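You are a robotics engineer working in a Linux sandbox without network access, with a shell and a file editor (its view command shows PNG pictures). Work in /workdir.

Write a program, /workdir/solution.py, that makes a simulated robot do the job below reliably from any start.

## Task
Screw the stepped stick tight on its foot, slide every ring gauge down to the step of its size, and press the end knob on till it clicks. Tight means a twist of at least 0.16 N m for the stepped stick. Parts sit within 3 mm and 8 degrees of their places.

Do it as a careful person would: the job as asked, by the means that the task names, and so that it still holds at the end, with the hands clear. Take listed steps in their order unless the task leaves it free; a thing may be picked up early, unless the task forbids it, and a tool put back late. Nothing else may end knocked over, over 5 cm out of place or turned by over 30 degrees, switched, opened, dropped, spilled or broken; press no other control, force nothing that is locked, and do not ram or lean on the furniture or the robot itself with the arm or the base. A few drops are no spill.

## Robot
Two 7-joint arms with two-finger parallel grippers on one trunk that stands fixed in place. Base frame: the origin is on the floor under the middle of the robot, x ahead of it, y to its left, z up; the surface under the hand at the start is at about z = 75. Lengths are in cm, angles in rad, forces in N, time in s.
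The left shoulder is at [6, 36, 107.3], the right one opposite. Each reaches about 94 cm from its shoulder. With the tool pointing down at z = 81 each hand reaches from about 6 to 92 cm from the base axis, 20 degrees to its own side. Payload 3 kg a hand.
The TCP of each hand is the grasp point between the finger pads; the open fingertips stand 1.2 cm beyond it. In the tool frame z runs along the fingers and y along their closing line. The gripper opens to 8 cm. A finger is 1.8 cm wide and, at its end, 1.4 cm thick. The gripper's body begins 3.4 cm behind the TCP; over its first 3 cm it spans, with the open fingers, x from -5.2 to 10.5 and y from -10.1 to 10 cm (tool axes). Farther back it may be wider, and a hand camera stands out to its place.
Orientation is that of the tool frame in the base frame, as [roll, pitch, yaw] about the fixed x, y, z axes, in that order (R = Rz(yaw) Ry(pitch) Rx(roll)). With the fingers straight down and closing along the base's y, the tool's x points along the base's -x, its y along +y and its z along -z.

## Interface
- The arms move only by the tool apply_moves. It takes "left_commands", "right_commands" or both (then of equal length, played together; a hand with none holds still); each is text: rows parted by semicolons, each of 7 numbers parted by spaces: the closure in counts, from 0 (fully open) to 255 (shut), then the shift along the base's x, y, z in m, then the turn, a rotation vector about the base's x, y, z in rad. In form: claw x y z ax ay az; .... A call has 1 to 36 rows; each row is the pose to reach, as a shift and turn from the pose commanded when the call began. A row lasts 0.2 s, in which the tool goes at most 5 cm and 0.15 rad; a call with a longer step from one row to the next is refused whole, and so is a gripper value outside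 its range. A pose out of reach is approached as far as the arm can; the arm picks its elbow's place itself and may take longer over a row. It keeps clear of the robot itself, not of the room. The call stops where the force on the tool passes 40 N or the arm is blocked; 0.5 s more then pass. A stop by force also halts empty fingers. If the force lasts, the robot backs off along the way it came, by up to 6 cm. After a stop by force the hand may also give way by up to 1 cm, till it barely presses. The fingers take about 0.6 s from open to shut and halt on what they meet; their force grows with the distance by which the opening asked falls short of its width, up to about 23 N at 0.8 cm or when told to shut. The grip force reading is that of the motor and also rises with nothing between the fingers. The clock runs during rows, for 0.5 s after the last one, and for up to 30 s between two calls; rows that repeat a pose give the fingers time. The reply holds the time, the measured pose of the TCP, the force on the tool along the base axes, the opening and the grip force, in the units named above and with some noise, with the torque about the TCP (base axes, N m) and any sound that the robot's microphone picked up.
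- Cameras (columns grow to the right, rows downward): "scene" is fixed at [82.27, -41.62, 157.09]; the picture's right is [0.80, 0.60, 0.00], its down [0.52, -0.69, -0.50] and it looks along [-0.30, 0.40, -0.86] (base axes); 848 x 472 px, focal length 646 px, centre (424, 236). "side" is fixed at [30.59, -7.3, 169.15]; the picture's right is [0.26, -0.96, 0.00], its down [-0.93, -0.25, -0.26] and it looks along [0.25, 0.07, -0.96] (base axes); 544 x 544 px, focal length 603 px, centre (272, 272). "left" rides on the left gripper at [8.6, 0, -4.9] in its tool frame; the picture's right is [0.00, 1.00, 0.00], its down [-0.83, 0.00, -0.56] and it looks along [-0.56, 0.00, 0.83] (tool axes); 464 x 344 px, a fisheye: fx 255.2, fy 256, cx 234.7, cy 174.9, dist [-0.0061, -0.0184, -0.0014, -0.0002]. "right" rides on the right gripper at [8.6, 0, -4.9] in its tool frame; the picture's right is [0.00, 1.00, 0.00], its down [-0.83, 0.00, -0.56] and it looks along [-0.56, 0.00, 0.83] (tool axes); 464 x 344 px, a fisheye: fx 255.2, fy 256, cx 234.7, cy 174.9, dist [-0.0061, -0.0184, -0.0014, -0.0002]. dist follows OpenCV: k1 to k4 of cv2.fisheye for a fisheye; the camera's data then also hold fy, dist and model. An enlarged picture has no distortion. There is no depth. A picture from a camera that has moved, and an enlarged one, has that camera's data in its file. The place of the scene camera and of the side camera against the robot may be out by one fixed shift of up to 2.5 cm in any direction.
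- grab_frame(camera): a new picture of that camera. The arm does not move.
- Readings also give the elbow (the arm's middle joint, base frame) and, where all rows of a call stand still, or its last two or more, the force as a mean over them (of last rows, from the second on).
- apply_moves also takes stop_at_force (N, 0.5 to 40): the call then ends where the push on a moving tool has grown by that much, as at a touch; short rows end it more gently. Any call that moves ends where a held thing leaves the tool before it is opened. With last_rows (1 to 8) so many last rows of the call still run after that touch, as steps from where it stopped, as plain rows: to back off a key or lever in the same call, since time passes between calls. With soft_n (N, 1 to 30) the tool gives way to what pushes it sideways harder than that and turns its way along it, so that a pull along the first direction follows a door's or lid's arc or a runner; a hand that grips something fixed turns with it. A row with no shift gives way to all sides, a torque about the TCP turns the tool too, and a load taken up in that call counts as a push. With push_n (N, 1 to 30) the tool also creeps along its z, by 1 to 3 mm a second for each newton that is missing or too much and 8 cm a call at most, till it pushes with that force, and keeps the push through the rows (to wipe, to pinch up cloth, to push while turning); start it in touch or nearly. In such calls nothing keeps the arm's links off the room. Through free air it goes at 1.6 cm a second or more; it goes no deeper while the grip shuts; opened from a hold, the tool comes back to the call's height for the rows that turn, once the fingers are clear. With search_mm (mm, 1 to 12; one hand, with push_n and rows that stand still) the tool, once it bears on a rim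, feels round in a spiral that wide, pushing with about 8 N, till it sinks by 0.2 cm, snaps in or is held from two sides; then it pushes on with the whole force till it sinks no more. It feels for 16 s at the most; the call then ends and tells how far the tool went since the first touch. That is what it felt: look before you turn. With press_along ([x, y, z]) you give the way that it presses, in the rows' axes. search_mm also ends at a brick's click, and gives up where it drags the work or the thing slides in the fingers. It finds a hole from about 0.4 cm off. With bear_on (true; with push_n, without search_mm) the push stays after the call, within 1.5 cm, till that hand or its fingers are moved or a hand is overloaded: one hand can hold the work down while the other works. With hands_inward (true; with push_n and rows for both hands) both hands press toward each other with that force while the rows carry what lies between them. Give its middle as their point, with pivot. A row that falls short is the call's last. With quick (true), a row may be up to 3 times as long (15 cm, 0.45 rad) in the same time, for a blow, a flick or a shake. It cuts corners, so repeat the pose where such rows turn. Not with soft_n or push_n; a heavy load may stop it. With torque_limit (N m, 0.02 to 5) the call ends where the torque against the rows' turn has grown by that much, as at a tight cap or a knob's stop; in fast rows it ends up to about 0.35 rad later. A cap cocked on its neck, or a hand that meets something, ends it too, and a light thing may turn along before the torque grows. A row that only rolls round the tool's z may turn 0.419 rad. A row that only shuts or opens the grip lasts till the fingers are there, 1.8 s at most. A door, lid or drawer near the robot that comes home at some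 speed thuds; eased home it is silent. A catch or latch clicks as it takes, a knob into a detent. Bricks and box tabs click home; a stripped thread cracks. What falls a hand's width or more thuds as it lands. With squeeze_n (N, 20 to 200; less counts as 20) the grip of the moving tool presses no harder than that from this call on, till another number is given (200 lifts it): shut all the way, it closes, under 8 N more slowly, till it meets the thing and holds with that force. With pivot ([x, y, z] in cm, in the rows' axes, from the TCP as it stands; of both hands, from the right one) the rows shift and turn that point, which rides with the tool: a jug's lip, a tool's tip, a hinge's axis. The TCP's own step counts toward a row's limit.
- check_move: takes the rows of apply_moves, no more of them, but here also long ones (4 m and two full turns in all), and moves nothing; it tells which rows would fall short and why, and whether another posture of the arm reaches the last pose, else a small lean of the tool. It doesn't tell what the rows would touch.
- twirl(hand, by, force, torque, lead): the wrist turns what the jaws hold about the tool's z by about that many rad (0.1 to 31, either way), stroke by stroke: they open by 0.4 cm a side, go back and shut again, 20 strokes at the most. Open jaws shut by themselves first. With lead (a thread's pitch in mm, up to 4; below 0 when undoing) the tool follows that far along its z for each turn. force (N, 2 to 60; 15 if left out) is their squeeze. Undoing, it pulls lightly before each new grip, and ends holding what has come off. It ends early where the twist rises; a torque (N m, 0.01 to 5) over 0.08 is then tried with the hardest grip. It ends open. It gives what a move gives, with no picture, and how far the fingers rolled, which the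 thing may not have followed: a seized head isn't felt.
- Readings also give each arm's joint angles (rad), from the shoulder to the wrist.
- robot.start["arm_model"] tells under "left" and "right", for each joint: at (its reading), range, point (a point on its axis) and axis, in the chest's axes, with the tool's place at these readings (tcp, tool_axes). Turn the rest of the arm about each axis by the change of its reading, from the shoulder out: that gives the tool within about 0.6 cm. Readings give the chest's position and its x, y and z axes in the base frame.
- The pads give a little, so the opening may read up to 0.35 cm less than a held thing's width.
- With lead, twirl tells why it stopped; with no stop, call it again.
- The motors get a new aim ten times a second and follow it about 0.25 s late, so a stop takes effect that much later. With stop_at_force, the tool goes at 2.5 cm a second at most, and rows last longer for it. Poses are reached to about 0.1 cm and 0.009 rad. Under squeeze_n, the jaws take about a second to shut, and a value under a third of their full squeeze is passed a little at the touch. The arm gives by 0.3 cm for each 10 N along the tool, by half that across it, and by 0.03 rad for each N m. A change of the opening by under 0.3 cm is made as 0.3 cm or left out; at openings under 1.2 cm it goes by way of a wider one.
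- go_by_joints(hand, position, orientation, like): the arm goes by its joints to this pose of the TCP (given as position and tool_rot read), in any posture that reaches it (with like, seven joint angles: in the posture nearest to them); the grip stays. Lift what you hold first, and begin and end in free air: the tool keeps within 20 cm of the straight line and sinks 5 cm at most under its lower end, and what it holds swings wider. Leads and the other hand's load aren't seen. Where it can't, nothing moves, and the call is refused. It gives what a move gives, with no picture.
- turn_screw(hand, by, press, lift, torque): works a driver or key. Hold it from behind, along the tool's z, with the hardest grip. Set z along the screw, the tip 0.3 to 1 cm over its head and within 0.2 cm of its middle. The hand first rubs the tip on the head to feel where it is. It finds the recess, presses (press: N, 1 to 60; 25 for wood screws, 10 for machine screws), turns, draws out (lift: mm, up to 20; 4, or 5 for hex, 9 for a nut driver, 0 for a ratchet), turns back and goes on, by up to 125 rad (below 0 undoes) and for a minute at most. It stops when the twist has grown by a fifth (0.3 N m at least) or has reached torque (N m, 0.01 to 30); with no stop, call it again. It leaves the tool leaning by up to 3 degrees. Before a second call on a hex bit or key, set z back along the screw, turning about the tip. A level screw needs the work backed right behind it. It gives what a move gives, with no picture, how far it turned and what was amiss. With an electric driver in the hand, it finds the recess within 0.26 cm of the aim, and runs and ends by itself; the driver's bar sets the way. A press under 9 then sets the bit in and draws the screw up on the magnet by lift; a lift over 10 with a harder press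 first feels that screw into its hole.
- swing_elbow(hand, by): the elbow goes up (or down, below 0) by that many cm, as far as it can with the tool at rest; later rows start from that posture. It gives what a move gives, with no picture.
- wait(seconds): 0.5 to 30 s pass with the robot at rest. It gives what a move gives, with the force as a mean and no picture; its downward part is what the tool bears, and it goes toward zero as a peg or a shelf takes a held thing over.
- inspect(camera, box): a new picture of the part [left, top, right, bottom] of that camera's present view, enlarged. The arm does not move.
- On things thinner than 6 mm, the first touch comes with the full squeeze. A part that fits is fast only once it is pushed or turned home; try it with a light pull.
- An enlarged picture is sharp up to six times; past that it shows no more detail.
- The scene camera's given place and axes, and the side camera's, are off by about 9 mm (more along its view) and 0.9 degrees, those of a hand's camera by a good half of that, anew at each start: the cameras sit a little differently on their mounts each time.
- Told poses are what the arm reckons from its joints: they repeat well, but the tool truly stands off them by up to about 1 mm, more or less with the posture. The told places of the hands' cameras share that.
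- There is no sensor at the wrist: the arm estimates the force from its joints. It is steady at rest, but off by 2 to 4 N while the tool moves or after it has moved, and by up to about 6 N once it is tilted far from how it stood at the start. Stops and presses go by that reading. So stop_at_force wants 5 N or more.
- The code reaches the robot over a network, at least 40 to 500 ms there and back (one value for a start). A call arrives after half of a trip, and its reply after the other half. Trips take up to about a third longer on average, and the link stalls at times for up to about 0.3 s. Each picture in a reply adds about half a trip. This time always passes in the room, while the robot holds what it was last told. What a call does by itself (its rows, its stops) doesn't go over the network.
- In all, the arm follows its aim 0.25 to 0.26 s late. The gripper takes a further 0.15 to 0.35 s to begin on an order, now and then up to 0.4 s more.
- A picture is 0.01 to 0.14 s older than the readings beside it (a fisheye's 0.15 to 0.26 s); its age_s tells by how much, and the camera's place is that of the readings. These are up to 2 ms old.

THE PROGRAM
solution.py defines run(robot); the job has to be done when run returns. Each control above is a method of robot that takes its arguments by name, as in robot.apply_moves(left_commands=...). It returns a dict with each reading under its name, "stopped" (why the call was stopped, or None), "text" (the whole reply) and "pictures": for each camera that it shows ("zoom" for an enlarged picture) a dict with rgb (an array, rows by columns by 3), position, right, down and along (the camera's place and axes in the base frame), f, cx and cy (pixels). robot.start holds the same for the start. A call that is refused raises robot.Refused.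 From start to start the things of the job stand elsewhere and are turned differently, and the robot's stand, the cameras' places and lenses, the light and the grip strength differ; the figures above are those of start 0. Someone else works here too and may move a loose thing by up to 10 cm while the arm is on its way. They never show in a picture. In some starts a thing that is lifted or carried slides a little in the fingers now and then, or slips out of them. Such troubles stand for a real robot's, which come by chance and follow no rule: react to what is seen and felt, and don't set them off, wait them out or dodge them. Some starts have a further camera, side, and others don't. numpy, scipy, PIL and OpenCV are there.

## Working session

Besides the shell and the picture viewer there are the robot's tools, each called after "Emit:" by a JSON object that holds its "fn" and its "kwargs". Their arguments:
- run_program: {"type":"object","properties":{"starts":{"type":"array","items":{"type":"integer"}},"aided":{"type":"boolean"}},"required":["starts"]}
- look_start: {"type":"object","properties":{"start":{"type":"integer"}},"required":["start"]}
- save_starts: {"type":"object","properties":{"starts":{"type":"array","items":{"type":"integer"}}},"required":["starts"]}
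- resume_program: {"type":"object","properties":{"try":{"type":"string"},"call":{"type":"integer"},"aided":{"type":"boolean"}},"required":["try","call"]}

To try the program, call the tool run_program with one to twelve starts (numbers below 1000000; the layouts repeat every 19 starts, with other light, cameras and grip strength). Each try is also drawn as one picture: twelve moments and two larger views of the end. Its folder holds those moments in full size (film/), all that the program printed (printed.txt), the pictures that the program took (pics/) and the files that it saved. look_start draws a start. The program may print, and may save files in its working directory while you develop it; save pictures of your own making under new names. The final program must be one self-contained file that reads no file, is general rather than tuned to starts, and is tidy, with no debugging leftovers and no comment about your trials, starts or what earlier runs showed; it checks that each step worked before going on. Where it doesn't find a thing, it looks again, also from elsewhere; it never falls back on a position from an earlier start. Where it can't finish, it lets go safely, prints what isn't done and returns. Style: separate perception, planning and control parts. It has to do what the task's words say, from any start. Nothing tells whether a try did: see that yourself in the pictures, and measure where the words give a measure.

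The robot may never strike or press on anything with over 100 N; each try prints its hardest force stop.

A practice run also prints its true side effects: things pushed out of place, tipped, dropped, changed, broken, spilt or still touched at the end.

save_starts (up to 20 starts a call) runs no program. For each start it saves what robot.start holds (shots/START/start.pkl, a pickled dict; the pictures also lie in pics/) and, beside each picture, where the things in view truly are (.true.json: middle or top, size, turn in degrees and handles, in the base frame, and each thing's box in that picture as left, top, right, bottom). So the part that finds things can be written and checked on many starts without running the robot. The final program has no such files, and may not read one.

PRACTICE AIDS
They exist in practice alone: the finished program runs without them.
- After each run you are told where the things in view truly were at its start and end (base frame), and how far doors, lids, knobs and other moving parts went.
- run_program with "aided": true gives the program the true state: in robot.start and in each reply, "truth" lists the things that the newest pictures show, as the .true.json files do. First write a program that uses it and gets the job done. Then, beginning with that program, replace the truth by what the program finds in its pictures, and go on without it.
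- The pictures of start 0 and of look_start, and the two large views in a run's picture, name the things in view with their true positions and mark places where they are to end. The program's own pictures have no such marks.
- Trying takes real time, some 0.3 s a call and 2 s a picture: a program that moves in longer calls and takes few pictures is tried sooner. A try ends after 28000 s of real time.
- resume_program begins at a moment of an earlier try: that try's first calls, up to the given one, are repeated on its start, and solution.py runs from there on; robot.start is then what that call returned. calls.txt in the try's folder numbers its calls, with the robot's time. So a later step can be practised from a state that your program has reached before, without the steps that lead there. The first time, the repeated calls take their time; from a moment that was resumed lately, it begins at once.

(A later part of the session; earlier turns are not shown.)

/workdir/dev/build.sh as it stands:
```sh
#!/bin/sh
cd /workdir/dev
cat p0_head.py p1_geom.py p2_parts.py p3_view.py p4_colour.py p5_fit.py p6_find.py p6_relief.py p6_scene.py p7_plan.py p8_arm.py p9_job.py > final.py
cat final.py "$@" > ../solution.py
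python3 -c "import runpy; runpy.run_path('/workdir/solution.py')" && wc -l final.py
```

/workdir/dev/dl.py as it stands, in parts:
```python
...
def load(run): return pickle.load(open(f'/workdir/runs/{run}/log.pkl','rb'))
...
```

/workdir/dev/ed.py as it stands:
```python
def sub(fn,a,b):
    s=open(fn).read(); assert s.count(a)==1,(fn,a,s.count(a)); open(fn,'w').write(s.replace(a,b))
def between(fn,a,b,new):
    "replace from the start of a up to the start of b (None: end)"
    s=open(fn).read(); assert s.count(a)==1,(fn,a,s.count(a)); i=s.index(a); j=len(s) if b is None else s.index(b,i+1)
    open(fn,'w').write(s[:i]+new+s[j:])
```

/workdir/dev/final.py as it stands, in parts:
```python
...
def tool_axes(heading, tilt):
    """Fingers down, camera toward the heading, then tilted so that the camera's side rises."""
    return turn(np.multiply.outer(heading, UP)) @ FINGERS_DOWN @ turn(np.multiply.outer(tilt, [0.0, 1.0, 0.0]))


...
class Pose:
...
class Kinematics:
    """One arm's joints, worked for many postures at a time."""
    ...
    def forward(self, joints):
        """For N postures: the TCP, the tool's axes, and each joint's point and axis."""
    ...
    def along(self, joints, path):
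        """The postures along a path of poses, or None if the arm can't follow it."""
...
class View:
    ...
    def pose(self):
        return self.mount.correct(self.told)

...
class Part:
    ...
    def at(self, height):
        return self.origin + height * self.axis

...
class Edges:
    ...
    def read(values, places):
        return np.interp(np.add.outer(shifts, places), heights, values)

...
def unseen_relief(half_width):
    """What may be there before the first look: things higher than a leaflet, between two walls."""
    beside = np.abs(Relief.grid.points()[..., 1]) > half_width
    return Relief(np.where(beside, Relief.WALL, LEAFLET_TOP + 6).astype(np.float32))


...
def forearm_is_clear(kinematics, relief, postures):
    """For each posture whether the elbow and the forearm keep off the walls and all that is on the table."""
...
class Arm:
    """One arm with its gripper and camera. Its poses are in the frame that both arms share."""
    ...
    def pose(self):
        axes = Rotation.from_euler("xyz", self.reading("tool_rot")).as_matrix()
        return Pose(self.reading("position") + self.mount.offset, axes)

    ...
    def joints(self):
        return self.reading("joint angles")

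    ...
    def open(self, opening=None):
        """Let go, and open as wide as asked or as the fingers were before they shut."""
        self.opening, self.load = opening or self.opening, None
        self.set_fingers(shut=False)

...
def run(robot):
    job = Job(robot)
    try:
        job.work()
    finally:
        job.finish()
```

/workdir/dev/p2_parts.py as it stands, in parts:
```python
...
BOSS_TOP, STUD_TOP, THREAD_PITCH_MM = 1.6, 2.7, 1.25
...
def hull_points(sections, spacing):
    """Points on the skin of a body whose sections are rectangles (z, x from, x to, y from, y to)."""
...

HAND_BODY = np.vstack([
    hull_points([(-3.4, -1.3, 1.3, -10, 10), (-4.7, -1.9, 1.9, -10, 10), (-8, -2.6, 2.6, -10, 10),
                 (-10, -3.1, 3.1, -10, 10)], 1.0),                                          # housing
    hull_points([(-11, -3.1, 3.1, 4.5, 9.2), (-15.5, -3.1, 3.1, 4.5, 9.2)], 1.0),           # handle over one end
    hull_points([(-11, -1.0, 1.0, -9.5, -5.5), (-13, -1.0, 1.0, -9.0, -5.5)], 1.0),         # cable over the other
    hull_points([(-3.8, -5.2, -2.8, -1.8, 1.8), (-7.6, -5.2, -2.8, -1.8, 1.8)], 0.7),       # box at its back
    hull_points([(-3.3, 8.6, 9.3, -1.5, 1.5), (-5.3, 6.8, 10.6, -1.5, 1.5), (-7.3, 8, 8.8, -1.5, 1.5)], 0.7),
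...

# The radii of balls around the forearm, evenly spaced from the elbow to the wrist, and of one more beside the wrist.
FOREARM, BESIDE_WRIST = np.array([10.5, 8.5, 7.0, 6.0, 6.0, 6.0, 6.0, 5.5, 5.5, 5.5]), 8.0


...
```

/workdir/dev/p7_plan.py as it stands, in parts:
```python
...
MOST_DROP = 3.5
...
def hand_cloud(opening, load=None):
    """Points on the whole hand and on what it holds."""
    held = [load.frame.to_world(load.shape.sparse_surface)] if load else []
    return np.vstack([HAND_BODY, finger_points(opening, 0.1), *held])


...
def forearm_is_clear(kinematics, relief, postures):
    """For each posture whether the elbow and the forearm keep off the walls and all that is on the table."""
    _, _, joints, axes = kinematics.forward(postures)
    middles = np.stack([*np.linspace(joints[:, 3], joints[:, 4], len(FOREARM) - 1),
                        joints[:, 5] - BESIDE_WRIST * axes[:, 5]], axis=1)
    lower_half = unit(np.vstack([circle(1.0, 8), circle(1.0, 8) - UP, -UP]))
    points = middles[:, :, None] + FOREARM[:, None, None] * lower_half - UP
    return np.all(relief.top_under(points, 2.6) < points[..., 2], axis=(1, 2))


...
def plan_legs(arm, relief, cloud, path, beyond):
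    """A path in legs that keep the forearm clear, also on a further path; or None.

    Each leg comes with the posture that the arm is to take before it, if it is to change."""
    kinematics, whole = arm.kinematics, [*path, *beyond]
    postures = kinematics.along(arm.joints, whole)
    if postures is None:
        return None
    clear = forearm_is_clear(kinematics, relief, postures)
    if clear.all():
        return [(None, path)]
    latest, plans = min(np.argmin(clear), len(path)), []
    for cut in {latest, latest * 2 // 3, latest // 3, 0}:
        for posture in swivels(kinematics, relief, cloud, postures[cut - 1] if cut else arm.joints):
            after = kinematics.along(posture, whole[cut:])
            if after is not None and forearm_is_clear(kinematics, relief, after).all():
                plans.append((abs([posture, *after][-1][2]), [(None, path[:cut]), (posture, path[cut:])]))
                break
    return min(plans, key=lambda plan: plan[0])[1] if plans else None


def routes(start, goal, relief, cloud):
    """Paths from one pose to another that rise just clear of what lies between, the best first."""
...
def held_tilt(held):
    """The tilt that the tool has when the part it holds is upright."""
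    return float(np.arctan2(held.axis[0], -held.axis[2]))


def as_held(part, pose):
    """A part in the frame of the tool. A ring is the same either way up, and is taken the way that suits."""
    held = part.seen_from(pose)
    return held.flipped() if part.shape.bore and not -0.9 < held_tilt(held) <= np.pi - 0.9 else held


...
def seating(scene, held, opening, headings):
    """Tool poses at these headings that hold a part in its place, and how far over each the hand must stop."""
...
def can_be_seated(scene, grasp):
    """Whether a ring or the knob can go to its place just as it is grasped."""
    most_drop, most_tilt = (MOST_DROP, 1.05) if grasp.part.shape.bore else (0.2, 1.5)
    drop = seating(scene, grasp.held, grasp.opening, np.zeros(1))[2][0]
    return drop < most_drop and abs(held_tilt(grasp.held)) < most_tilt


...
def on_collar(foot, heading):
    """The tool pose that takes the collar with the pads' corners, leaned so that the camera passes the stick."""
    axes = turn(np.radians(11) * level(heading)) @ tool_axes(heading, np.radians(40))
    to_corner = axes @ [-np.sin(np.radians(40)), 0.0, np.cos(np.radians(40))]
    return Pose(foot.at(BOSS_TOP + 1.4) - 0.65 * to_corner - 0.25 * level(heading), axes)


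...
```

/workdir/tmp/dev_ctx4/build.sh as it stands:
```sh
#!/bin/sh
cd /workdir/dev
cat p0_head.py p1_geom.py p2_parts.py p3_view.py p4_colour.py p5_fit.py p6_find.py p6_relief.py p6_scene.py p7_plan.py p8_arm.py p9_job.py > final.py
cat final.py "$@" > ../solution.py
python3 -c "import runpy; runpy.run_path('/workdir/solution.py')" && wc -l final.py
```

```bash
cd /workdir/dev; python3 - <<'E'
from ed import *
between('p2_parts.py','HAND_BODY = np.vstack([','    hull_points([(-3.8, -5.2','''HAND_BODY = np.vstack([
    hull_points([(-3.4, -1.3, 1.3, -10, 10), (-4.7, -1.9, 1.9, -10, 10), (-8, -2.6, 2.6, -10, 10),
                 (-10, -3.1, 3.1, -10, 10), (-15.5, -3.1, 3.1, -9.2, 9.2)], 1.0),           # housing and handle
''')
sub('p2_parts.py','''# The radii of balls around the forearm, evenly spaced from the elbow to the wrist, and of one more beside the wrist.
FOREARM, BESIDE_WRIST = np.array([10.5, 8.5, 7.0, 6.0, 6.0, 6.0, 6.0, 5.5, 5.5, 5.5]), 8.0
''','''# The radii of balls around the forearm: evenly spaced from the elbow to the wrist, and one on either side of that.
FOREARM, BESIDE_WRIST = np.array([10.5, 8.5, 7.0, 6.0, 6.0, 6.0, 6.0, 5.5, 5.5, 5.5, 5.5]), 8.0
''')
sub('p7_plan.py','''    middles = np.stack([*np.linspace(joints[:, 3], joints[:, 4], len(FOREARM) - 1),
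                        joints[:, 5] - BESIDE_WRIST * axes[:, 5]], axis=1)
''','''    elbow, wrist, beside = joints[:, 3], joints[:, 4], BESIDE_WRIST * axes[:, 5]
    middles = np.stack([*np.linspace(elbow, wrist, len(FOREARM) - 2), wrist - beside, wrist + beside], axis=1)
''')
sub('p7_plan.py','foot.at(BOSS_TOP + 1.4)','foot.at(BOSS_TOP + 1.52)')
E
sed -n '/^HAND_BODY/,/^FOREARM/p' p2_parts.py;  python3 t_plan.py > /workdir/tmp/plan_new.txt; python3 - <<'E'
for a,b in zip(open('/workdir/tmp/plan_old.txt'),open('/workdir/tmp/plan_new.txt')):
    A,B=a.rsplit(' ',1)[0].split('|'),b.rsplit(' ',1)[0].split('|')
    d=[(x,y) for x,y in zip(A,B) if x!=y]
    if d: print(a[:3],d)
E
grep -A12 -m1 "#.* slide_on_ring red\|put_aside red" ../runs/045_start570006/trace.txt >/dev/null; grep -E "red ri|red ring" -A1 ../runs/045_start570006/trace.txt | grep -E "take|put_aside|slide" | cut -c1-100
```

```text
HAND_BODY = np.vstack([
    hull_points([(-3.4, -1.3, 1.3, -10, 10), (-4.7, -1.9, 1.9, -10, 10), (-8, -2.6, 2.6, -10, 10),
                 (-10, -3.1, 3.1, -10, 10), (-15.5, -3.1, 3.1, -9.2, 9.2)], 1.0),           # housing and handle
    hull_points([(-3.8, -5.2, -2.8, -1.8, 1.8), (-7.6, -5.2, -2.8, -1.8, 1.8)], 0.7),       # box at its back
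    hull_points([(-3.3, 8.6, 9.3, -1.5, 1.5), (-5.3, 6.8, 10.6, -1.5, 1.5), (-7.3, 8, 8.8, -1.5, 1.5)], 0.7),
    hull_points([(-6.5, 7.4, 8.6, -0.6, 0.6), (-10.2, 2.0, 3.2, -0.6, 0.6)], 0.6),          # camera and its stalk
    *(circle(5.5, 30) - UP * depth for depth in np.arange(11.0, 28.0, 1.5))])               # wrist

# The radii of balls around the forearm: evenly spaced from the elbow to the wrist, and one on either side of that.
FOREARM, BESIDE_WRIST = np.array([10.5, 8.5, 7.0, 6.0, 6.0, 6.0, 6.0, 5.5, 5.5, 5.5, 5.5]), 8.0
 1  [('red l-0/38 c1.3 ', 'red l-0/24 c1.9 ')]
 2  [('pur r-10/38 c1.4 ', 'pur r60/38 c1.4 '), ('tea l10/38 c1.4 ', 'tea l-70/38 c1.4 ')]
 5  [('red(11) r-0/24 c2.2 ', 'red(11) r10/12 c2.4 ')]
 8  [('ora(11) RELOC l40/12 c3.1 early l40/12 c2.5 ', 'ora(11) RELOC l-30/12 c3.2 early l40/12 c2.5 '), ('tea l10/38 c1.4 ', 'tea l-60/38 c1.4 ')]
15  [('tea r-10/38 c1.4 ', 'tea r10/32 c1.5 ')]
19  [('yel r-10/32 c1.6 ', 'yel r-20/24 c2.0 ')]
  118 #108 put_aside red ring gauge
  175 #124    take right h91 t128 c3.3 w1.84 z76.97
  724 #358 slide_on_ring red ring gauge
  724 #358 put_aside red ring gauge
  746 #371    take right h92 t128 c2.7 w1.84 z76.55
  761 #384 slide_on_ring red ring gauge
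  761 #384 put_aside red ring gauge
  786 #398    take right h-91 t76 c3.9 w1.82 z76.46
  797 #405 slide_on_ring red ring gauge
  811 #412    take right h-10 t38 c1.6 w1.85 z76.57
  830 #424 slide_on_ring teal ring gauge
```

```bash
cd /workdir/runs; for f in 03[0-9]_*/printed.txt 04*/trace.txt; do awk -v f=$f '/slide_on_ring|put_on_knob/{m=$3" "$4} /put_aside|mount_stick/{m=""} /take (left|right)/{ if(m!=""){t=substr($6,2)+0; if(t<20||t>42) print m,t}}' $f; done | sort | uniq -c | sort -k4 -n | awk '{printf "%s %s x%s; ", $(NF-1), $NF, $1}'
```

```text
teal -14 x2; put_on_knob 12 x1; put_on_knob -14 x2; put_on_knob -61 x2; put_on_knob 0 x34; purple 12 x1; teal 12 x2; red 12 x3; yellow 12 x4; purple 44 x2; purple 46 x1; purple 47 x1; purple 48 x1; red 48 x2; green 57 x1; yellow 61 x1; yellow 69 x1; red 72 x1; yellow 74 x1; green 75 x1; red 75 x1; yellow 75 x1; purple 76 x1; green 86 x1; 
```

```bash
cd /workdir/dev; python3 - <<'E'
from ed import *
sub('p7_plan.py','''    most_drop, most_tilt = (MOST_DROP, 1.05) if grasp.part.shape.bore else (0.2, 1.5)
    drop = seating(scene, grasp.held, grasp.opening, np.zeros(1))[2][0]
    return drop < most_drop and abs(held_tilt(grasp.held)) < most_tilt
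''','''    drop, tilt = seating(scene, grasp.held, grasp.opening, np.zeros(1))[2][0], held_tilt(grasp.held)
    return drop < MOST_DROP and -0.3 < tilt < 1.05 if grasp.part.shape.bore else drop < 0.2 and abs(tilt) < 1.5
''')
sub('p7_plan.py','not -0.9 < held_tilt(held) <= np.pi - 0.9','not -1.3 < held_tilt(held) <= np.pi - 1.3')
E
./build.sh wrap.py
```

```text
2318 final.py
```

Emit:
{"fn": "run_program", "kwargs": {"starts": [760005,760006,570008,760010], "aided": true}}

```text
start 760005: the program ran to its end; ended at 967 s after 383 calls; force stops 0; side effects: none; picture: runs/046_start760005/film.png
truly, at the start (base frame, cm): blue ring gauge middle [57.1, 2.7, 75.4], turned -17.0 degrees; orange ring gauge middle [72.5, -40.6, 75.4], turned 87.0 degrees; green ring gauge middle [63.7, 0.9, 75.4], turned -71.0 degrees; purple ring gauge middle [52.2, -16.5, 76.0], turned 53.0 degrees; yellow ring gauge middle [75.1, -4.2, 75.4], turned -142.0 degrees; red ring gauge middle [75.2, -14.4, 75.4], turned -32.0 degrees; teal ring gauge middle [56.9, -9.3, 75.4], turned -115.0 degrees; stepped stick middle [53.5, 17.0, 76.7], turned -44.0 degrees; end knob middle [69.2, -1.7, 75.9], turned -115.0 degrees; crucible middle [64.6, 28.3, 76.8], turned -80.0 degrees; plaster flask middle [64.5, 37.0, 78.3], turned -90.0 degrees; crucible carriage middle [55.0, 28.0, 75.9], turned -93.0 degrees; flask chock middle [64.5, 37.0, 76.2], turned -90.0 degrees; stick board middle [61.3, 10.8, 76.0], turned -84.0 degrees; flask cradle middle [55.0, 36.5, 76.3], turned -86.0 degrees; gauge board middle [60.4, -24.8, 75.8], turned -89.0 degrees
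truly, at the end (base frame, cm): blue ring gauge middle [65.5, -8.5, 78.9], turned -93.0 degrees; orange ring gauge middle [65.5, -8.5, 80.4], turned 36.0 degrees; green ring gauge middle [65.5, -8.5, 82.0], turned -92.0 degrees; purple ring gauge middle [65.5, -8.5, 83.6], turned -68.0 degrees; yellow ring gauge middle [65.5, -8.5, 85.2], turned -93.0 degrees; red ring gauge middle [65.5, -8.5, 86.8], turned -17.0 degrees; teal ring gauge middle [65.5, -8.5, 88.4], turned -95.0 degrees; stepped stick middle [65.5, -8.5, 83.6], turned -21.0 degrees; end knob middle [65.5, -8.5, 90.6], turned -175.0 degrees; flask cradle middle [55.0, 36.5, 76.3], turned -86.0 degrees
Setback: the end knob is not where it was.
Done: the stick is tight, and the rings and the knob are on.

start 760006: the program ran to its end; ended at 840 s after 409 calls; force stops 0; side effects: none; picture: runs/046_start760006/film.png
truly, at the start (base frame, cm): blue ring gauge middle [58.3, 6.8, 75.4], turned -35.0 degrees; orange ring gauge middle [58.2, 13.4, 75.4], turned -80.0 degrees; green ring gauge middle [77.3, 14.8, 75.4], turned -111.0 degrees; purple ring gauge middle [49.6, 4.7, 75.4], turned 177.0 degrees; yellow ring gauge middle [65.3, -1.0, 75.4], turned -29.0 degrees; red ring gauge middle [69.6, -5.4, 75.9], turned 2.0 degrees; teal ring gauge middle [63.4, 12.9, 75.4], turned -29.0 degrees; stepped stick middle [57.6, 30.3, 76.6], turned -77.0 degrees; end knob middle [63.8, 32.9, 75.9], turned -40.0 degrees; crucible carriage middle [60.0, 43.0, 75.9], turned -93.0 degrees; stick board middle [65.5, 23.2, 76.0], turned -79.0 degrees; crucible middle [69.6, 43.3, 76.8], turned -80.0 degrees; flask cradle middle [60.0, 51.5, 76.3], turned -86.0 degrees; plaster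 flask middle [69.5, 52.0, 78.3], turned -90.0 degrees; gauge board middle [71.3, -14.6, 75.8], turned -91.0 degrees; flask chock middle [69.5, 52.0, 76.2], turned -90.0 degrees
truly, at the end (base frame, cm): blue ring gauge middle [70.5, 6.5, 78.9], turned -55.0 degrees; orange ring gauge middle [70.5, 6.5, 80.4], turned -12.0 degrees; green ring gauge middle [70.5, 6.5, 82.0], turned -44.0 degrees; purple ring gauge middle [70.5, 6.5, 83.6], turned 157.0 degrees; yellow ring gauge middle [70.5, 6.5, 85.2], turned -9.0 degrees; red ring gauge middle [70.5, 6.5, 86.8], turned 125.0 degrees; teal ring gauge middle [70.5, 6.5, 88.4], turned -69.0 degrees; stepped stick middle [70.5, 6.5, 83.6], turned -29.0 degrees; end knob middle [70.5, 6.5, 90.6], turned -102.0 degrees
Setback: the end knob is not where it was.
Done: the stick is tight, and the rings and the knob are on.

start 570008: the program ran to its end; ended at 845 s after 383 calls; force stops 0; side effects: none; picture: runs/046_start570008/film.png
truly, at the start (base frame, cm): blue ring gauge middle [73.1, -27.4, 75.4], turned 6.0 degrees; orange ring gauge middle [76.0, 0.3, 75.4], turned -138.0 degrees; green ring gauge middle [54.0, -3.2, 75.4], turned -10.0 degrees; purple ring gauge middle [48.9, -27.2, 75.4], turned 62.0 degrees; yellow ring gauge middle [51.5, -9.4, 75.4], turned -133.0 degrees; red ring gauge middle [61.5, -31.3, 75.4], turned -23.0 degrees; teal ring gauge middle [73.4, 14.9, 75.4], turned -24.0 degrees; stepped stick middle [60.3, 16.0, 76.2], turned 49.0 degrees; end knob middle [49.9, 8.9, 76.9], turned 40.0 degrees; stick board middle [54.9, 9.5, 76.0], turned -119.0 degrees; crucible middle [64.6, 38.3, 76.8], turned -80.0 degrees; crucible carriage middle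 [55.0, 38.0, 75.9], turned -93.0 degrees; plaster flask middle [64.5, 47.0, 78.3], turned -90.0 degrees; gauge board middle [63.5, -15.5, 75.8], turned -90.0 degrees; flask cradle middle [55.0, 46.5, 76.3], turned -86.0 degrees; flask chock middle [64.5, 47.0, 76.2], turned -90.0 degrees
truly, at the end (base frame, cm): blue ring gauge middle [65.5, 1.5, 78.9], turned -35.0 degrees; orange ring gauge middle [65.5, 1.5, 80.4], turned -77.0 degrees; green ring gauge middle [65.5, 1.5, 82.0], turned 9.0 degrees; purple ring gauge middle [65.5, 1.5, 83.6], turned 33.0 degrees; yellow ring gauge middle [65.5, 1.5, 85.2], turned -98.0 degrees; red ring gauge middle [65.5, 1.5, 86.8], turned -55.0 degrees; teal ring gauge middle [65.5, 1.5, 88.4], turned 16.0 degrees; stepped stick middle [65.5, 1.5, 83.6], turned -67.0 degrees; end knob middle [65.5, 1.5, 90.6], turned 33.0 degrees; crucible carriage middle [55.0, 38.0, 75.9], turned -93.0 degrees
Done: the stick is tight, and the rings and the knob are on.

start 760010: the program ran to its end; ended at 996 s after 400 calls; force stops 0; side effects: none; picture: runs/046_start760010/film.png
truly, at the start (base frame, cm): blue ring gauge middle [68.4, -27.0, 75.4], turned 154.0 degrees; orange ring gauge middle [55.4, -18.2, 75.4], turned 14.0 degrees; green ring gauge middle [65.5, 7.8, 76.0], turned 116.0 degrees; purple ring gauge middle [74.6, 2.1, 75.4], turned 135.0 degrees; yellow ring gauge middle [55.8, 11.4, 75.4], turned 127.0 degrees; red ring gauge middle [78.5, -14.5, 75.4], turned -41.0 degrees; teal ring gauge middle [55.9, 7.1, 75.4], turned 30.0 degrees; stepped stick middle [68.3, 20.3, 76.2], turned -167.0 degrees; end knob middle [81.2, -5.7, 75.9], turned -38.0 degrees; stick board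 middle [60.0, 25.6, 76.0], turned -68.0 degrees; gauge board middle [68.5, -10.5, 75.8], turned -90.0 degrees; crucible carriage middle [60.0, 43.0, 75.9], turned -93.0 degrees; crucible middle [69.6, 43.3, 76.8], turned -80.0 degrees; plaster flask middle [69.5, 52.0, 78.3], turned -90.0 degrees; flask cradle middle [60.0, 51.5, 76.3], turned -86.0 degrees; flask chock middle [69.5, 52.0, 76.2], turned -90.0 degrees
truly, at the end (base frame, cm): blue ring gauge middle [70.5, 6.5, 78.9], turned 124.0 degrees; orange ring gauge middle [70.5, 6.5, 80.4], turned -34.0 degrees; green ring gauge middle [70.5, 6.5, 82.0], turned 107.0 degrees; purple ring gauge middle [70.5, 6.5, 83.6], turned 175.0 degrees; yellow ring gauge middle [70.5, 6.5, 85.2], turned 88.0 degrees; red ring gauge middle [70.5, 6.5, 86.8], turned -23.0 degrees; teal ring gauge middle [70.5, 6.5, 88.4], turned -10.0 degrees; stepped stick middle [70.5, 6.5, 83.6], turned -31.0 degrees; end knob middle [70.5, 6.5, 90.6], turned -39.0 degrees
Done: the stick is tight, and the rings and the knob are on.
```

Emit:
{"fn": "run_program", "kwargs": {"starts": [570011,570013,570014,570018], "aided": true}}

```text
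start 570011: the program ran to its end; ended at 973 s after 499 calls; force stops 0; side effects: none; picture: runs/047_start570011/film.png
truly, at the start (base frame, cm): blue ring gauge middle [56.6, 11.9, 75.4], turned 97.0 degrees; orange ring gauge middle [70.7, -0.9, 75.4], turned -119.0 degrees; green ring gauge middle [50.8, -11.6, 75.4], turned -39.0 degrees; purple ring gauge middle [49.5, 7.6, 75.4], turned -100.0 degrees; yellow ring gauge middle [57.1, 5.5, 75.4], turned -103.0 degrees; red ring gauge middle [72.4, -6.1, 75.9], turned -158.0 degrees; teal ring gauge middle [57.3, -25.2, 75.4], turned 38.0 degrees; stepped stick middle [43.9, 25.7, 76.7], turned 170.0 degrees; end knob middle [63.9, 25.2, 75.9], turned -95.0 degrees; stick board middle [55.4, 24.0, 76.0], turned -91.0 degrees; crucible carriage middle [55.0, 43.0, 75.9], turned -93.0 degrees; crucible middle [64.6, 43.3, 76.8], turned -80.0 degrees; flask cradle middle [55.0, 51.5, 76.3], turned -86.0 degrees; plaster flask middle [64.5, 52.0, 78.3], turned -90.0 degrees; flask chock middle [64.5, 52.0, 76.2], turned -90.0 degrees; gauge board middle [63.5, -10.5, 75.8], turned -90.0 degrees
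truly, at the end (base frame, cm): blue ring gauge middle [65.5, 6.5, 78.9], turned 87.0 degrees; orange ring gauge middle [65.5, 6.5, 80.4], turned -48.0 degrees; green ring gauge middle [65.5, 6.5, 82.0], turned 4.0 degrees; purple ring gauge middle [65.5, 6.5, 83.6], turned -119.0 degrees; yellow ring gauge middle [65.5, 6.5, 85.2], turned -123.0 degrees; red ring gauge middle [65.5, 6.5, 86.8], turned -165.0 degrees; teal ring gauge middle [65.5, 6.5, 88.4], turned 0.0 degrees; stepped stick middle [65.5, 6.5, 83.6], turned -12.0 degrees; end knob middle [65.5, 6.5, 90.6], turned 139.0 degrees; crucible carriage middle [55.0, 43.0, 75.9], turned -93.0 degrees
Setback: the orange ring gauge is not where it was.
Setback: the left arm was stopped: stopped in row 8 (left hand): the held thing left the tool; the commanded p
Done: the stick is tight, and the rings and the knob are on.

start 570013: the program ran to its end; ended at 913 s after 375 calls; force stops 0; side effects: none; picture: runs/047_start570013/film.png
truly, at the start (base frame, cm): blue ring gauge middle [77.0, -5.6, 75.4], turned 173.0 degrees; orange ring gauge middle [70.0, -12.8, 76.4], turned 10.0 degrees; green ring gauge middle [42.9, -0.8, 75.4], turned 46.0 degrees; purple ring gauge middle [74.3, 5.8, 75.4], turned 39.0 degrees; yellow ring gauge middle [58.7, -21.4, 75.4], turned 93.0 degrees; red ring gauge middle [46.7, 9.5, 75.4], turned 70.0 degrees; teal ring gauge middle [47.7, -8.9, 75.4], turned 127.0 degrees; stepped stick middle [76.3, 14.3, 76.2], turned -134.0 degrees; end knob middle [61.8, 18.7, 76.9], turned -155.0 degrees; stick board middle [61.1, 21.6, 76.0], turned -102.0 degrees; crucible carriage middle [55.0, 43.0, 75.9], turned -93.0 degrees; crucible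 middle [64.6, 43.3, 76.8], turned -80.0 degrees; gauge board middle [65.1, -7.7, 75.8], turned -91.0 degrees; flask cradle middle [55.0, 51.5, 76.3], turned -86.0 degrees
truly, at the end (base frame, cm): blue ring gauge middle [65.5, 6.5, 78.9], turned 143.0 degrees; orange ring gauge middle [65.5, 6.5, 80.4], turned 51.0 degrees; green ring gauge middle [65.5, 6.5, 82.0], turned 76.0 degrees; purple ring gauge middle [65.5, 6.5, 83.6], turned 149.0 degrees; yellow ring gauge middle [65.5, 6.5, 85.2], turned 40.0 degrees; red ring gauge middle [65.5, 6.5, 86.8], turned 49.0 degrees; teal ring gauge middle [65.5, 6.5, 88.4], turned 167.0 degrees; stepped stick middle [65.5, 6.5, 83.6], turned -47.0 degrees; end knob middle [65.5, 6.5, 90.6], turned -155.0 degrees; crucible carriage middle [55.0, 43.0, 75.9], turned -93.0 degrees
Done: the stick is tight, and the rings and the knob are on.

start 570014: the program ran to its end; ended at 885 s after 392 calls; force stops 0; side effects: none; picture: runs/047_start570014/film.png
truly, at the start (base frame, cm): blue ring gauge middle [60.0, -15.1, 75.4], turned -137.0 degrees; orange ring gauge middle [73.8, 8.1, 75.4], turned 38.0 degrees; green ring gauge middle [64.4, -6.5, 75.4], turned -60.0 degrees; purple ring gauge middle [80.0, -21.3, 76.4], turned -50.0 degrees; yellow ring gauge middle [67.7, -12.4, 76.0], turned 78.0 degrees; red ring gauge middle [65.7, 8.4, 75.4], turned 36.0 degrees; teal ring gauge middle [61.8, -0.4, 75.4], turned -94.0 degrees; stepped stick middle [79.5, 4.6, 76.7], turned -20.0 degrees; end knob middle [89.0, 10.7, 75.9], turned -109.0 degrees; crucible carriage middle [65.0, 38.0, 75.9], turned -93.0 degrees; stick board middle [73.5, 18.5, 76.0], turned -90.0 degrees;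 flask cradle middle [65.0, 46.5, 76.3], turned -86.0 degrees; crucible middle [74.6, 38.3, 76.8], turned -80.0 degrees; plaster flask middle [74.5, 47.0, 78.3], turned -90.0 degrees; flask chock middle [74.5, 47.0, 76.2], turned -90.0 degrees; gauge board middle [76.4, -20.5, 75.8], turned -94.0 degrees
truly, at the end (base frame, cm): blue ring gauge middle [75.5, 1.5, 78.9], turned 173.0 degrees; orange ring gauge middle [75.5, 1.5, 80.4], turned -3.0 degrees; green ring gauge middle [75.5, 1.5, 82.0], turned -29.0 degrees; purple ring gauge middle [75.5, 1.5, 83.6], turned -23.0 degrees; yellow ring gauge middle [75.5, 1.5, 85.2], turned 160.0 degrees; red ring gauge middle [75.5, 1.5, 86.8], turned 5.0 degrees; teal ring gauge middle [75.5, 1.5, 88.4], turned -63.0 degrees; stepped stick middle [75.5, 1.5, 83.6], turned -29.0 degrees; end knob middle [75.5, 1.5, 90.6], turned -109.0 degrees
Done: the stick is tight, and the rings and the knob are on.

start 570018: the program ran to its end; ended at 70 s after 59 calls; force stops 0; side effects: none; picture: runs/047_start570018/film.png
truly, at the start (base frame, cm): blue ring gauge middle [52.9, -27.1, 75.4], turned 31.0 degrees; orange ring gauge middle [79.5, 1.6, 75.4], turned 4.0 degrees; green ring gauge middle [65.3, -16.9, 76.4], turned 29.0 degrees; purple ring gauge middle [59.1, -5.3, 75.4], turned -164.0 degrees; yellow ring gauge middle [75.4, -31.8, 76.4], turned -156.0 degrees; red ring gauge middle [64.6, -0.4, 75.4], turned 105.0 degrees; teal ring gauge middle [72.8, -40.8, 75.4], turned -94.0 degrees; stepped stick middle [74.0, -7.7, 77.2], turned -38.0 degrees; end knob middle [67.6, -5.6, 76.9], turned 27.0 degrees; stick board middle [68.5, 8.5, 76.0], turned -90.0 degrees; crucible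 carriage middle [60.0, 28.0, 75.9], turned -93.0 degrees
truly, at the end (base frame, cm): blue ring gauge middle [52.9, -27.1, 75.4], turned 31.0 degrees; orange ring gauge middle [79.5, 1.6, 75.4], turned 4.0 degrees; green ring gauge middle [65.3, -16.9, 76.4], turned 29.0 degrees; purple ring gauge middle [59.1, -5.3, 75.4], turned -164.0 degrees; yellow ring gauge middle [75.4, -31.8, 76.4], turned -156.0 degrees; red ring gauge middle [64.6, -0.4, 75.4], turned 105.0 degrees; teal ring gauge middle [72.8, -40.8, 75.4], turned -94.0 degrees; stepped stick middle [74.0, -7.7, 77.2], turned -38.0 degrees; end knob middle [67.6, -5.6, 76.9], turned 27.0 degrees
Setback: the right arm finds no way.
Setback: the right arm finds no way.
Setback: the right arm finds no way.
Setback: the right arm finds no way.
Setback: the right arm finds no way.
Setback: the right arm finds no way.
Setback: the right arm finds no way.
Setback: the right arm finds no way.
Not done: standing the stepped stick on its foot, screwing the stepped stick tight, sliding down the blue ring
```

```bash
cd /workdir/dev; head -8 ../runs/047_start570018/trace.txt | cut -c1-150; cat > h4.py <<'E'
exec(open('dl.py').read())
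import glob
for f in sorted(glob.glob('/workdir/shots/*/start.pkl'),key=lambda f:int(f.split('/')[-2]))[:40]:
    s=pickle.load(open(f,'rb')); line=f.split('/')[-2]
    for h,sd in(('left',1),('right',-1)):
        K=Kinematics(s['arm_model'][h],s['chest position'],s['chest axes']); q=np.array(s[h+'_joint angles']); tcp,R,J,A=K.forward(q)
        rel=unseen_relief(max(53.5,abs(tcp[0,1])+13))
        line+=f' {h} tcp {tcp[0].round(0)} wrist {J[0,4].round(0)} y+- {(J[0,4]+8*A[0,5])[1]:.0f} {(J[0,4]-8*A[0,5])[1]:.0f} elbow {J[0,3].round(0)} {forearm_is_clear(K,rel,q[None])[0]}'
    if 'False' in line or int(f.split('/')[-2]) in(18,0): print(line)
E
python3 h4.py; ls /workdir/shots | wc -l
```

```text
    0 #0 survey 
Setback: the right arm finds no way.
    0 #0 recover 
    7 #6 survey 
Setback: the right arm finds no way.
    7 #6 recover 
   14 #12 survey 
Setback: the right arm finds no way.
0 left tcp [ 66.  13. 102.] wrist [ 58.  16. 123.] y+- 24 9 elbow [ 23.  30. 135.] True right tcp [ 57. -40. 101.] wrist [ 48. -40. 122.] y+- -32 -48 elbow [ 13. -37. 139.] False
18 left tcp [ 41.   4. 110.] wrist [ 34.  10. 130.] y+- 16 4 elbow [  6.  35. 140.] True right tcp [ 45. -32. 109.] wrist [ 36. -33. 130.] y+- -25 -41 elbow [ -2. -35. 139.] True
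25
```

View /workdir/runs/047_start570018/film.png

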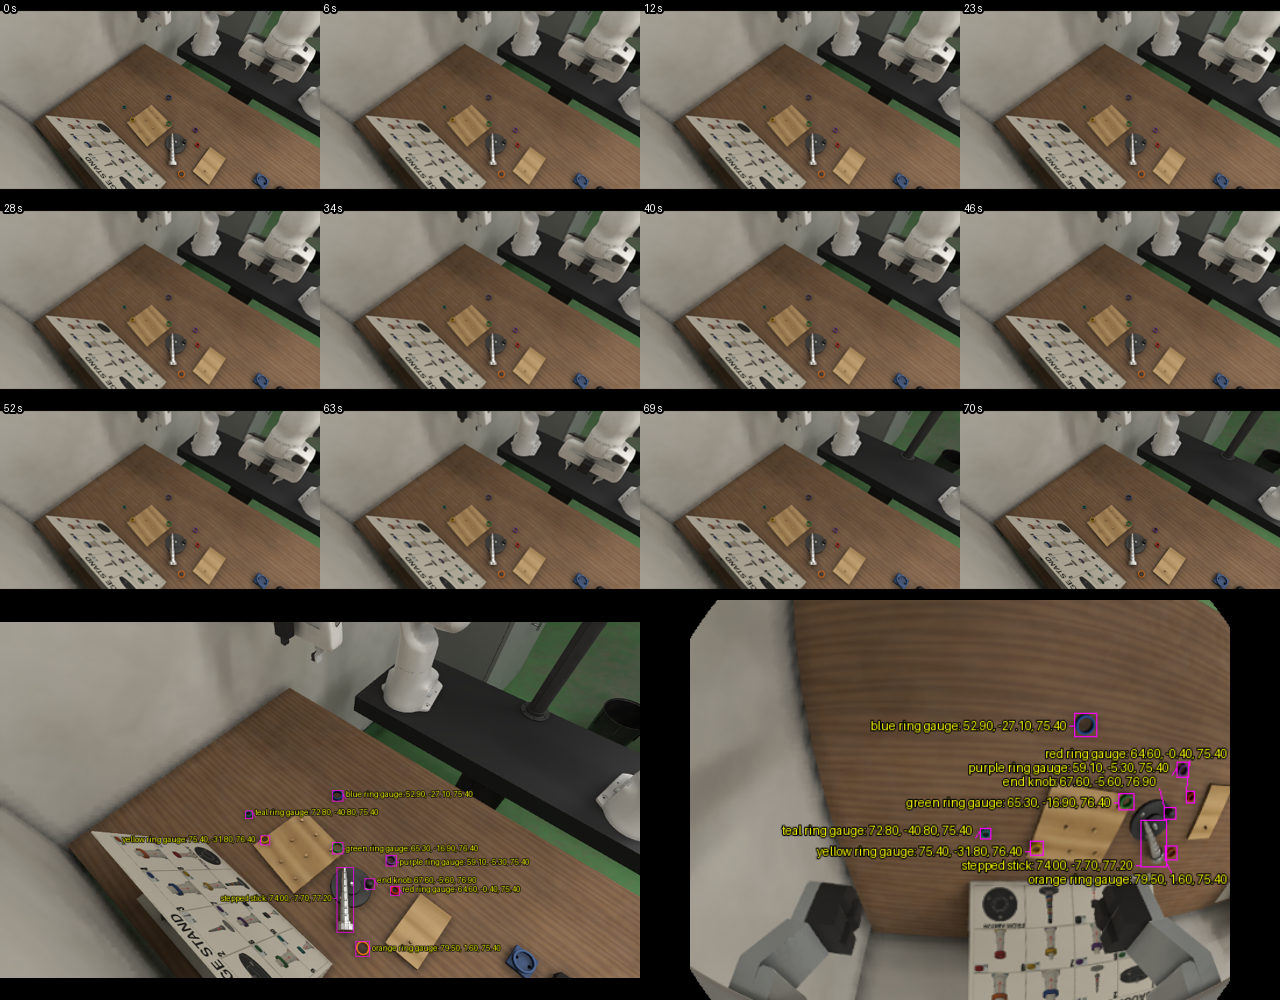

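```bash
cd /workdir/dev; python3 - <<'E'
from ed import *
sub('p2_parts.py','''# The radii of balls around the forearm: evenly spaced from the elbow to the wrist, and one on either side of that.
FOREARM, BESIDE_WRIST = np.array([10.5, 8.5, 7.0, 6.0, 6.0, 6.0, 6.0, 5.5, 5.5, 5.5, 5.5]), 8.0
''','''# The radii of balls around the forearm: evenly spaced from the elbow to the wrist, then one on the wrist's inner side.
FOREARM, BESIDE_WRIST = np.array([10.5, 8.5, 7.0, 6.0, 6.0, 6.0, 6.0, 5.5, 5.5, 5.5]), 8.0
''')
sub('p7_plan.py','''    elbow, wrist, beside = joints[:, 3], joints[:, 4], BESIDE_WRIST * axes[:, 5]
    middles = np.stack([*np.linspace(elbow, wrist, len(FOREARM) - 2), wrist - beside, wrist + beside], axis=1)
''','''    elbow, wrist, inward = joints[:, 3], joints[:, 4], -np.sign(kinematics.shoulder[1]) * axes[:, 5]
    middles = np.stack([*np.linspace(elbow, wrist, len(FOREARM) - 1), wrist + BESIDE_WRIST * inward], axis=1)
''')
E
cat > h5.py <<'E'
exec(open('dl.py').read())
from multiprocessing import Pool
def first(s,hw):
    class R: start=s
    out=[]
    for h in('left','right'):
        a=Arm(R,h); rel=unseen_relief(max(hw,abs(a.pose.p[1])+13-(53.5-hw))); cloud=hand_cloud(8.0); ok=''
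        st=Pose(np.array([58.,a.side*19,115]),tool_axes(0.0,np.radians(24)))
        for goal in ([st,a.parking] if h=='left' else [a.parking,st]):
            for path in routes(a.pose,goal,rel,cloud):
                legs=plan_legs(a,rel,cloud,path,())
                if legs: break
            else: ok+='X'; break
            ok+='.' if len(legs)==1 else 's'
            q=a.joints
            for po,leg in legs:
                if po is not None: q=po
                if leg: q=a.kinematics.along(q,leg)[-1]
            a.readings=dict(a.readings); a.readings[h+'_joint angles']=q; a.readings[h+'_position']=goal.p; a.readings[h+'_tool_rot']=Rotation.from_matrix(goal.R).as_euler('xyz')
            rel=unseen_relief(hw)
        out.append(ok)
    return '/'.join(out)
def one(run):
    s=load(run)['start']
    return '%s L%s R%s '%(run[4:],np.round(s['left_position']),np.round(s['right_position']))+' '.join(first(s,hw) for hw in (53.5,52,50.5))
if __name__=='__main__':
    runs={int(r.split('start')[1])%19:r for r in sorted(os.listdir('/workdir/runs')) if r[:3]>='041'}
    for l in Pool(2).imap(one,[runs[k] for k in sorted(runs)]): print(l)
E
python3 h5.py
```

```text
start570000 L[ 65.  14. 101.] R[ 55. -26. 104.] ../.s ../.s ../.s
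start570001 L[ 55.  30. 106.] R[ 52. -17. 104.] ../.s ../.s .s/ss
start570002 L[ 62.  13. 109.] R[ 57. -32. 103.] ../.. ../.s ../.s
start570003 L[ 58.  17. 101.] R[ 57. -23. 105.] ../.s ../.s .s/.s
start570004 L[ 47.  23. 109.] R[ 61. -30. 102.] ../.s ../.s .s/.s
start760005 L[ 65.  24. 100.] R[ 49. -19. 110.] ../.s ../.s ../ss
start760006 L[ 55.  34. 108.] R[ 56. -12. 110.] ../.s ../.s .s/ss
start570007 L[ 53.  27. 102.] R[ 50. -13. 109.] ../.s ../ss .s/ss
start570008 L[ 59.  23. 102.] R[ 45. -26. 103.] ../.s ../.s ../.s
start380009 L[ 62.  21. 105.] R[ 51. -24. 108.] ../.s ../.s ../.s
start760010 L[ 61.  28. 105.] R[ 55. -22. 100.] ../.s ../.s ../ss
start570011 L[ 54.  31. 100.] R[ 59. -24. 107.] ../.s ../.s .s/.s
start950012 L[ 54.  32. 108.] R[ 61. -15. 107.] ../.s ../.s ../ss
start570013 L[ 48.  17. 103.] R[ 58. -30. 110.] ../.. .s/.s s./.s
start570014 L[ 52.  24. 101.] R[ 49. -23. 109.] ../.s ../.s .s/.s
start570015 L[ 41.   4. 110.] R[ 42. -39. 110.] .s/.. .s/.s ss/.s
start190016 L[ 48.  26. 101.] R[ 62. -20. 105.] ../.s ../.s .s/ss
start380017 L[ 58.  11. 108.] R[ 57. -37. 110.] ../.. ../.s .s/.s
start570018 L[ 41.   4. 107.] R[ 48. -44. 110.] .s/.. s./.. ss/X
```

```bash
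cd /workdir/dev; python3 - <<'E'
from ed import *
sub('p7_plan.py','''    clear = forearm_is_clear(kinematics, relief, postures)
    if clear.all():
''','''    clear = forearm_is_clear(kinematics, relief, postures)
    if not forearm_is_clear(kinematics, relief, arm.joints)[0]:
        # From a tight place the arm needs a few steps to get away.
        clear[:min(np.argmax(clear), 6)] = True
    if clear.all():
''')
E
python3 -c "print([19*k+l for k,l in zip(range(100,140),[18,15,0,17,18,15,2,13,18,15]*4)])"
```

```text
[1918, 1934, 1938, 1974, 1994, 2010, 2016, 2046, 2070, 2086, 2108, 2124, 2128, 2164, 2184, 2200, 2206, 2236, 2260, 2276, 2298, 2314, 2318, 2354, 2374, 2390, 2396, 2426, 2450, 2466, 2488, 2504, 2508, 2544, 2564, 2580, 2586, 2616, 2640, 2656]
```

Emit:
{"fn": "save_starts", "kwargs": {"starts": [1918,1934,1938,1974,1994,2010,2016,2046,2070,2086,2108,2124,2128,2164,2184,2200,2206,2236,2260,2276]}}

```text
shots/1918: start.pkl, pics/000_scene.true.json, pics/000_right.true.json, pics/000_left.true.json, pics/000_side.true.json
shots/1934: start.pkl, pics/000_scene.true.json, pics/000_right.true.json, pics/000_left.true.json, pics/000_side.true.json
shots/1938: start.pkl, pics/000_scene.true.json, pics/000_right.true.json, pics/000_left.true.json, pics/000_side.true.json
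shots/1974: start.pkl, pics/000_scene.true.json, pics/000_right.true.json, pics/000_left.true.json, pics/000_side.true.json
shots/1994: start.pkl, pics/000_scene.true.json, pics/000_right.true.json, pics/000_left.true.json, pics/000_side.true.json
shots/2010: start.pkl, pics/000_scene.true.json, pics/000_right.true.json, pics/000_left.true.json, pics/000_side.true.json
shots/2016: start.pkl, pics/000_scene.true.json, pics/000_right.true.json, pics/000_left.true.json, pics/000_side.true.json
shots/2046: start.pkl, pics/000_scene.true.json, pics/000_right.true.json, pics/000_left.true.json, pics/000_side.true.json
shots/2070: start.pkl, pics/000_scene.true.json, pics/000_right.true.json, pics/000_left.true.json, pics/000_side.true.json
shots/2086: start.pkl, pics/000_scene.true.json, pics/000_right.true.json, pics/000_left.true.json, pics/000_side.true.json
shots/2108: start.pkl, pics/000_scene.true.json, pics/000_right.true.json, pics/000_left.true.json, pics/000_side.true.json
shots/2124: start.pkl, pics/000_scene.true.json, pics/000_right.true.json, pics/000_left.true.json, pics/000_side.true.json
shots/2128: start.pkl, pics/000_scene.true.json, pics/000_right.true.json, pics/000_left.true.json, pics/000_side.true.json
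shots/2164: start.pkl, pics/000_scene.true.json, pics/000_right.true.json, pics/000_left.true.json, pics/000_side.true.json
shots/2184: start.pkl, pics/000_scene.true.json, pics/000_right.true.json, pics/000_left.true.json, pics/000_side.true.json
shots/2200: start.pkl, pics/000_scene.true.json, pics/000_right.true.json, pics/000_left.true.json, pics/000_side.true.json
shots/2206: start.pkl, pics/000_scene.true.json, pics/000_right.true.json, pics/000_left.true.json, pics/000_side.true.json
shots/2236: start.pkl, pics/000_scene.true.json, pics/000_right.true.json, pics/000_left.true.json, pics/000_side.true.json
shots/2260: start.pkl, pics/000_scene.true.json, pics/000_right.true.json, pics/000_left.true.json, pics/000_side.true.json
shots/2276: start.pkl, pics/000_scene.true.json, pics/000_right.true.json, pics/000_left.true.json, pics/000_side.true.json
```

```bash
cd /workdir/dev; cat > h6.py <<'E'
exec(open('h5.py').read().split('def one')[0])
def one(n):
    s=pickle.load(open(f'/workdir/shots/{n}/start.pkl','rb'))
    return '%s (%d) L%s R%s '%(n,n%19,np.round(s['left_position']),np.round(s['right_position']))+' '.join(first(s,hw) for hw in (53.5,52))
if __name__=='__main__':
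    for l in Pool(2).imap(one,[0]+sorted(n for n in map(int,os.listdir('/workdir/shots')) if n>1000)): print(l)
E
python3 h6.py
```

```text
0 (0) L[ 66.  13. 102.] R[ 57. -40. 101.] ../.. ../.s
1003 (15) L[ 41.   6. 110.] R[ 40. -36. 106.] .s/.. .s/.s
1918 (18) L[ 41.   6. 108.] R[ 40. -42. 109.] .s/.. .s/..
1934 (15) L[ 53.   1. 109.] R[ 43. -32. 106.] ../.. ../.s
1938 (0) L[ 60.  15. 100.] R[ 47. -25. 100.] ../.s ../.s
1974 (17) L[ 56.  19. 103.] R[ 54. -34. 103.] ../.. ../.s
1994 (18) L[ 60.   4. 107.] R[ 42. -33. 109.] ../.. ../.s
2010 (15) L[ 69.  11. 103.] R[ 50. -44. 100.] ../.. ../..
2016 (2) L[ 56.  17. 105.] R[ 46. -24. 107.] ../.s ../.s
2046 (13) L[ 58.  19. 103.] R[ 61. -34. 104.] ../.. ../.s
2070 (18) L[ 64.   2. 102.] R[ 43. -45. 110.] ../.. ../..
2086 (15) L[ 60.  14. 107.] R[ 48. -33. 107.] ../.. ../.s
2108 (18) L[ 41.   3. 105.] R[ 47. -45. 107.] .s/.. .s/..
2124 (15) L[ 41.   4. 106.] R[ 45. -36. 100.] .s/.. s./.s
2128 (0) L[ 57.  21. 103.] R[ 50. -35. 110.] ../.. ../.s
2164 (17) L[ 55.  18. 109.] R[ 45. -28. 109.] ../.s ../.s
2184 (18) L[ 66.  12. 110.] R[ 56. -41. 105.] ../.. ../..
2200 (15) L[ 41.   4. 108.] R[ 45. -39. 102.] .s/.. .s/..
2206 (2) L[ 51.  21. 101.] R[ 57. -30. 100.] ../.s ../.s
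2236 (13) L[ 52.  16. 108.] R[ 51. -18. 108.] ../.s ../.s
2260 (18) L[ 55.   3. 103.] R[ 39. -40. 100.] ../.. ../..
2276 (15) L[ 41.   5. 109.] R[ 49. -48. 104.] .s/.. .s/..
5011 (14) L[ 61.  27. 106.] R[ 61. -30. 104.] ../.s ../.s
```

```bash
cd /workdir/dev; cat > h7.py <<'E'
exec(open('dl.py').read())
for run in sorted(r for r in os.listdir('/workdir/runs') if r[:3]>=sys.argv[1] and os.path.exists(f'/workdir/runs/{r}/log.pkl')):
    C=[c for c in load(run)['calls'] if 't' in c[2]]; out=[]
    for i,(n,k,r) in enumerate(C[1:-2],1):
        for h in('left','right'):
            c=k.get(h+'_commands',''); prev=C[i-1][2]
            if n=='apply_moves' and c.startswith('255') and 4.8<prev[h+'_width']<5.2 and prev[h+'_position'][2]<79.5 and r[h+'_width']<3.8:
                e,o=C[i+1][2],C[i+2][2]; F=np.array(e[h+'_force'])-o[h+'_force']
                out.append('z%.2f w%.2f>%.2f T%.2f F%.0f'%(r[h+'_position'][2],r[h+'_width'],e[h+'_width'],e[h+'_wrist_torque'][2]-o[h+'_wrist_torque'][2],np.linalg.norm(F)))
    print(run,' | '.join(out))
E
python3 h7.py 044; ./build.sh wrap.py; grep -h has_turned ../runs/04[67]*/trace.txt | awk '{printf "%s%s ", $5,$6}'
```

```text
044_start570000 z78.66 w3.54>3.44 T0.08 F3 | z78.71 w3.44>3.44 T0.27 F5
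044_start570001 z78.64 w3.53>3.44 T0.06 F5 | z78.71 w3.44>3.40 T0.25 F5
044_start570002 z78.62 w3.54>3.42 T0.41 F5 | z78.69 w3.39>3.39 T0.31 F5
044_start570003 z78.65 w3.45>3.39 T0.14 F6 | z78.68 w3.39>3.39 T0.24 F6
045_start570004 z78.62 w3.52>3.42 T0.27 F6 | z78.66 w3.46>3.40 T0.29 F8
045_start570005 z78.68 w3.43>3.54 T-0.13 F11 | z78.72 w3.54>3.54 T-0.11 F12
045_start570006 z78.65 w3.55>3.49 T0.37 F3 | z78.73 w3.44>3.44 T0.34 F6
045_start570007 z78.72 w3.49>3.51 T0.32 F5 | z78.64 w3.51>3.51 T0.32 F8
046_start570008 z78.86 w3.48>3.41 T0.48 F9 | z78.81 w3.38>3.38 T0.57 F7
046_start760005 z78.88 w3.45>3.45 T0.46 F8 | z78.78 w3.52>3.45 T0.68 F5
046_start760006 z78.79 w3.52>3.41 T0.22 F3 | z78.69 w3.42>3.39 T0.25 F3
046_start760010 z78.75 w3.53>3.38 T0.29 F2 | z78.77 w3.38>3.38 T0.51 F7
047_start570011 z78.81 w3.50>3.45 T0.60 F5 | z78.80 w3.45>3.43 T0.52 F8 | z78.77 w3.45>3.43 T0.65 F4
047_start570013 z78.76 w3.40>3.52 T0.31 F5 | z78.76 w3.52>3.52 T-0.08 F5
047_start570014 z78.76 w3.50>3.43 T0.38 F8 | z78.80 w3.43>3.43 T0.33 F7
047_start570018 
2321 final.py
(np.False_,0.49) (np.False_,0.94) (np.False_,0.96) (np.False_,0.96) (np.True_,0.76) (np.False_,0.87) (np.False_,0.88) (np.False_,0.79) 
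```

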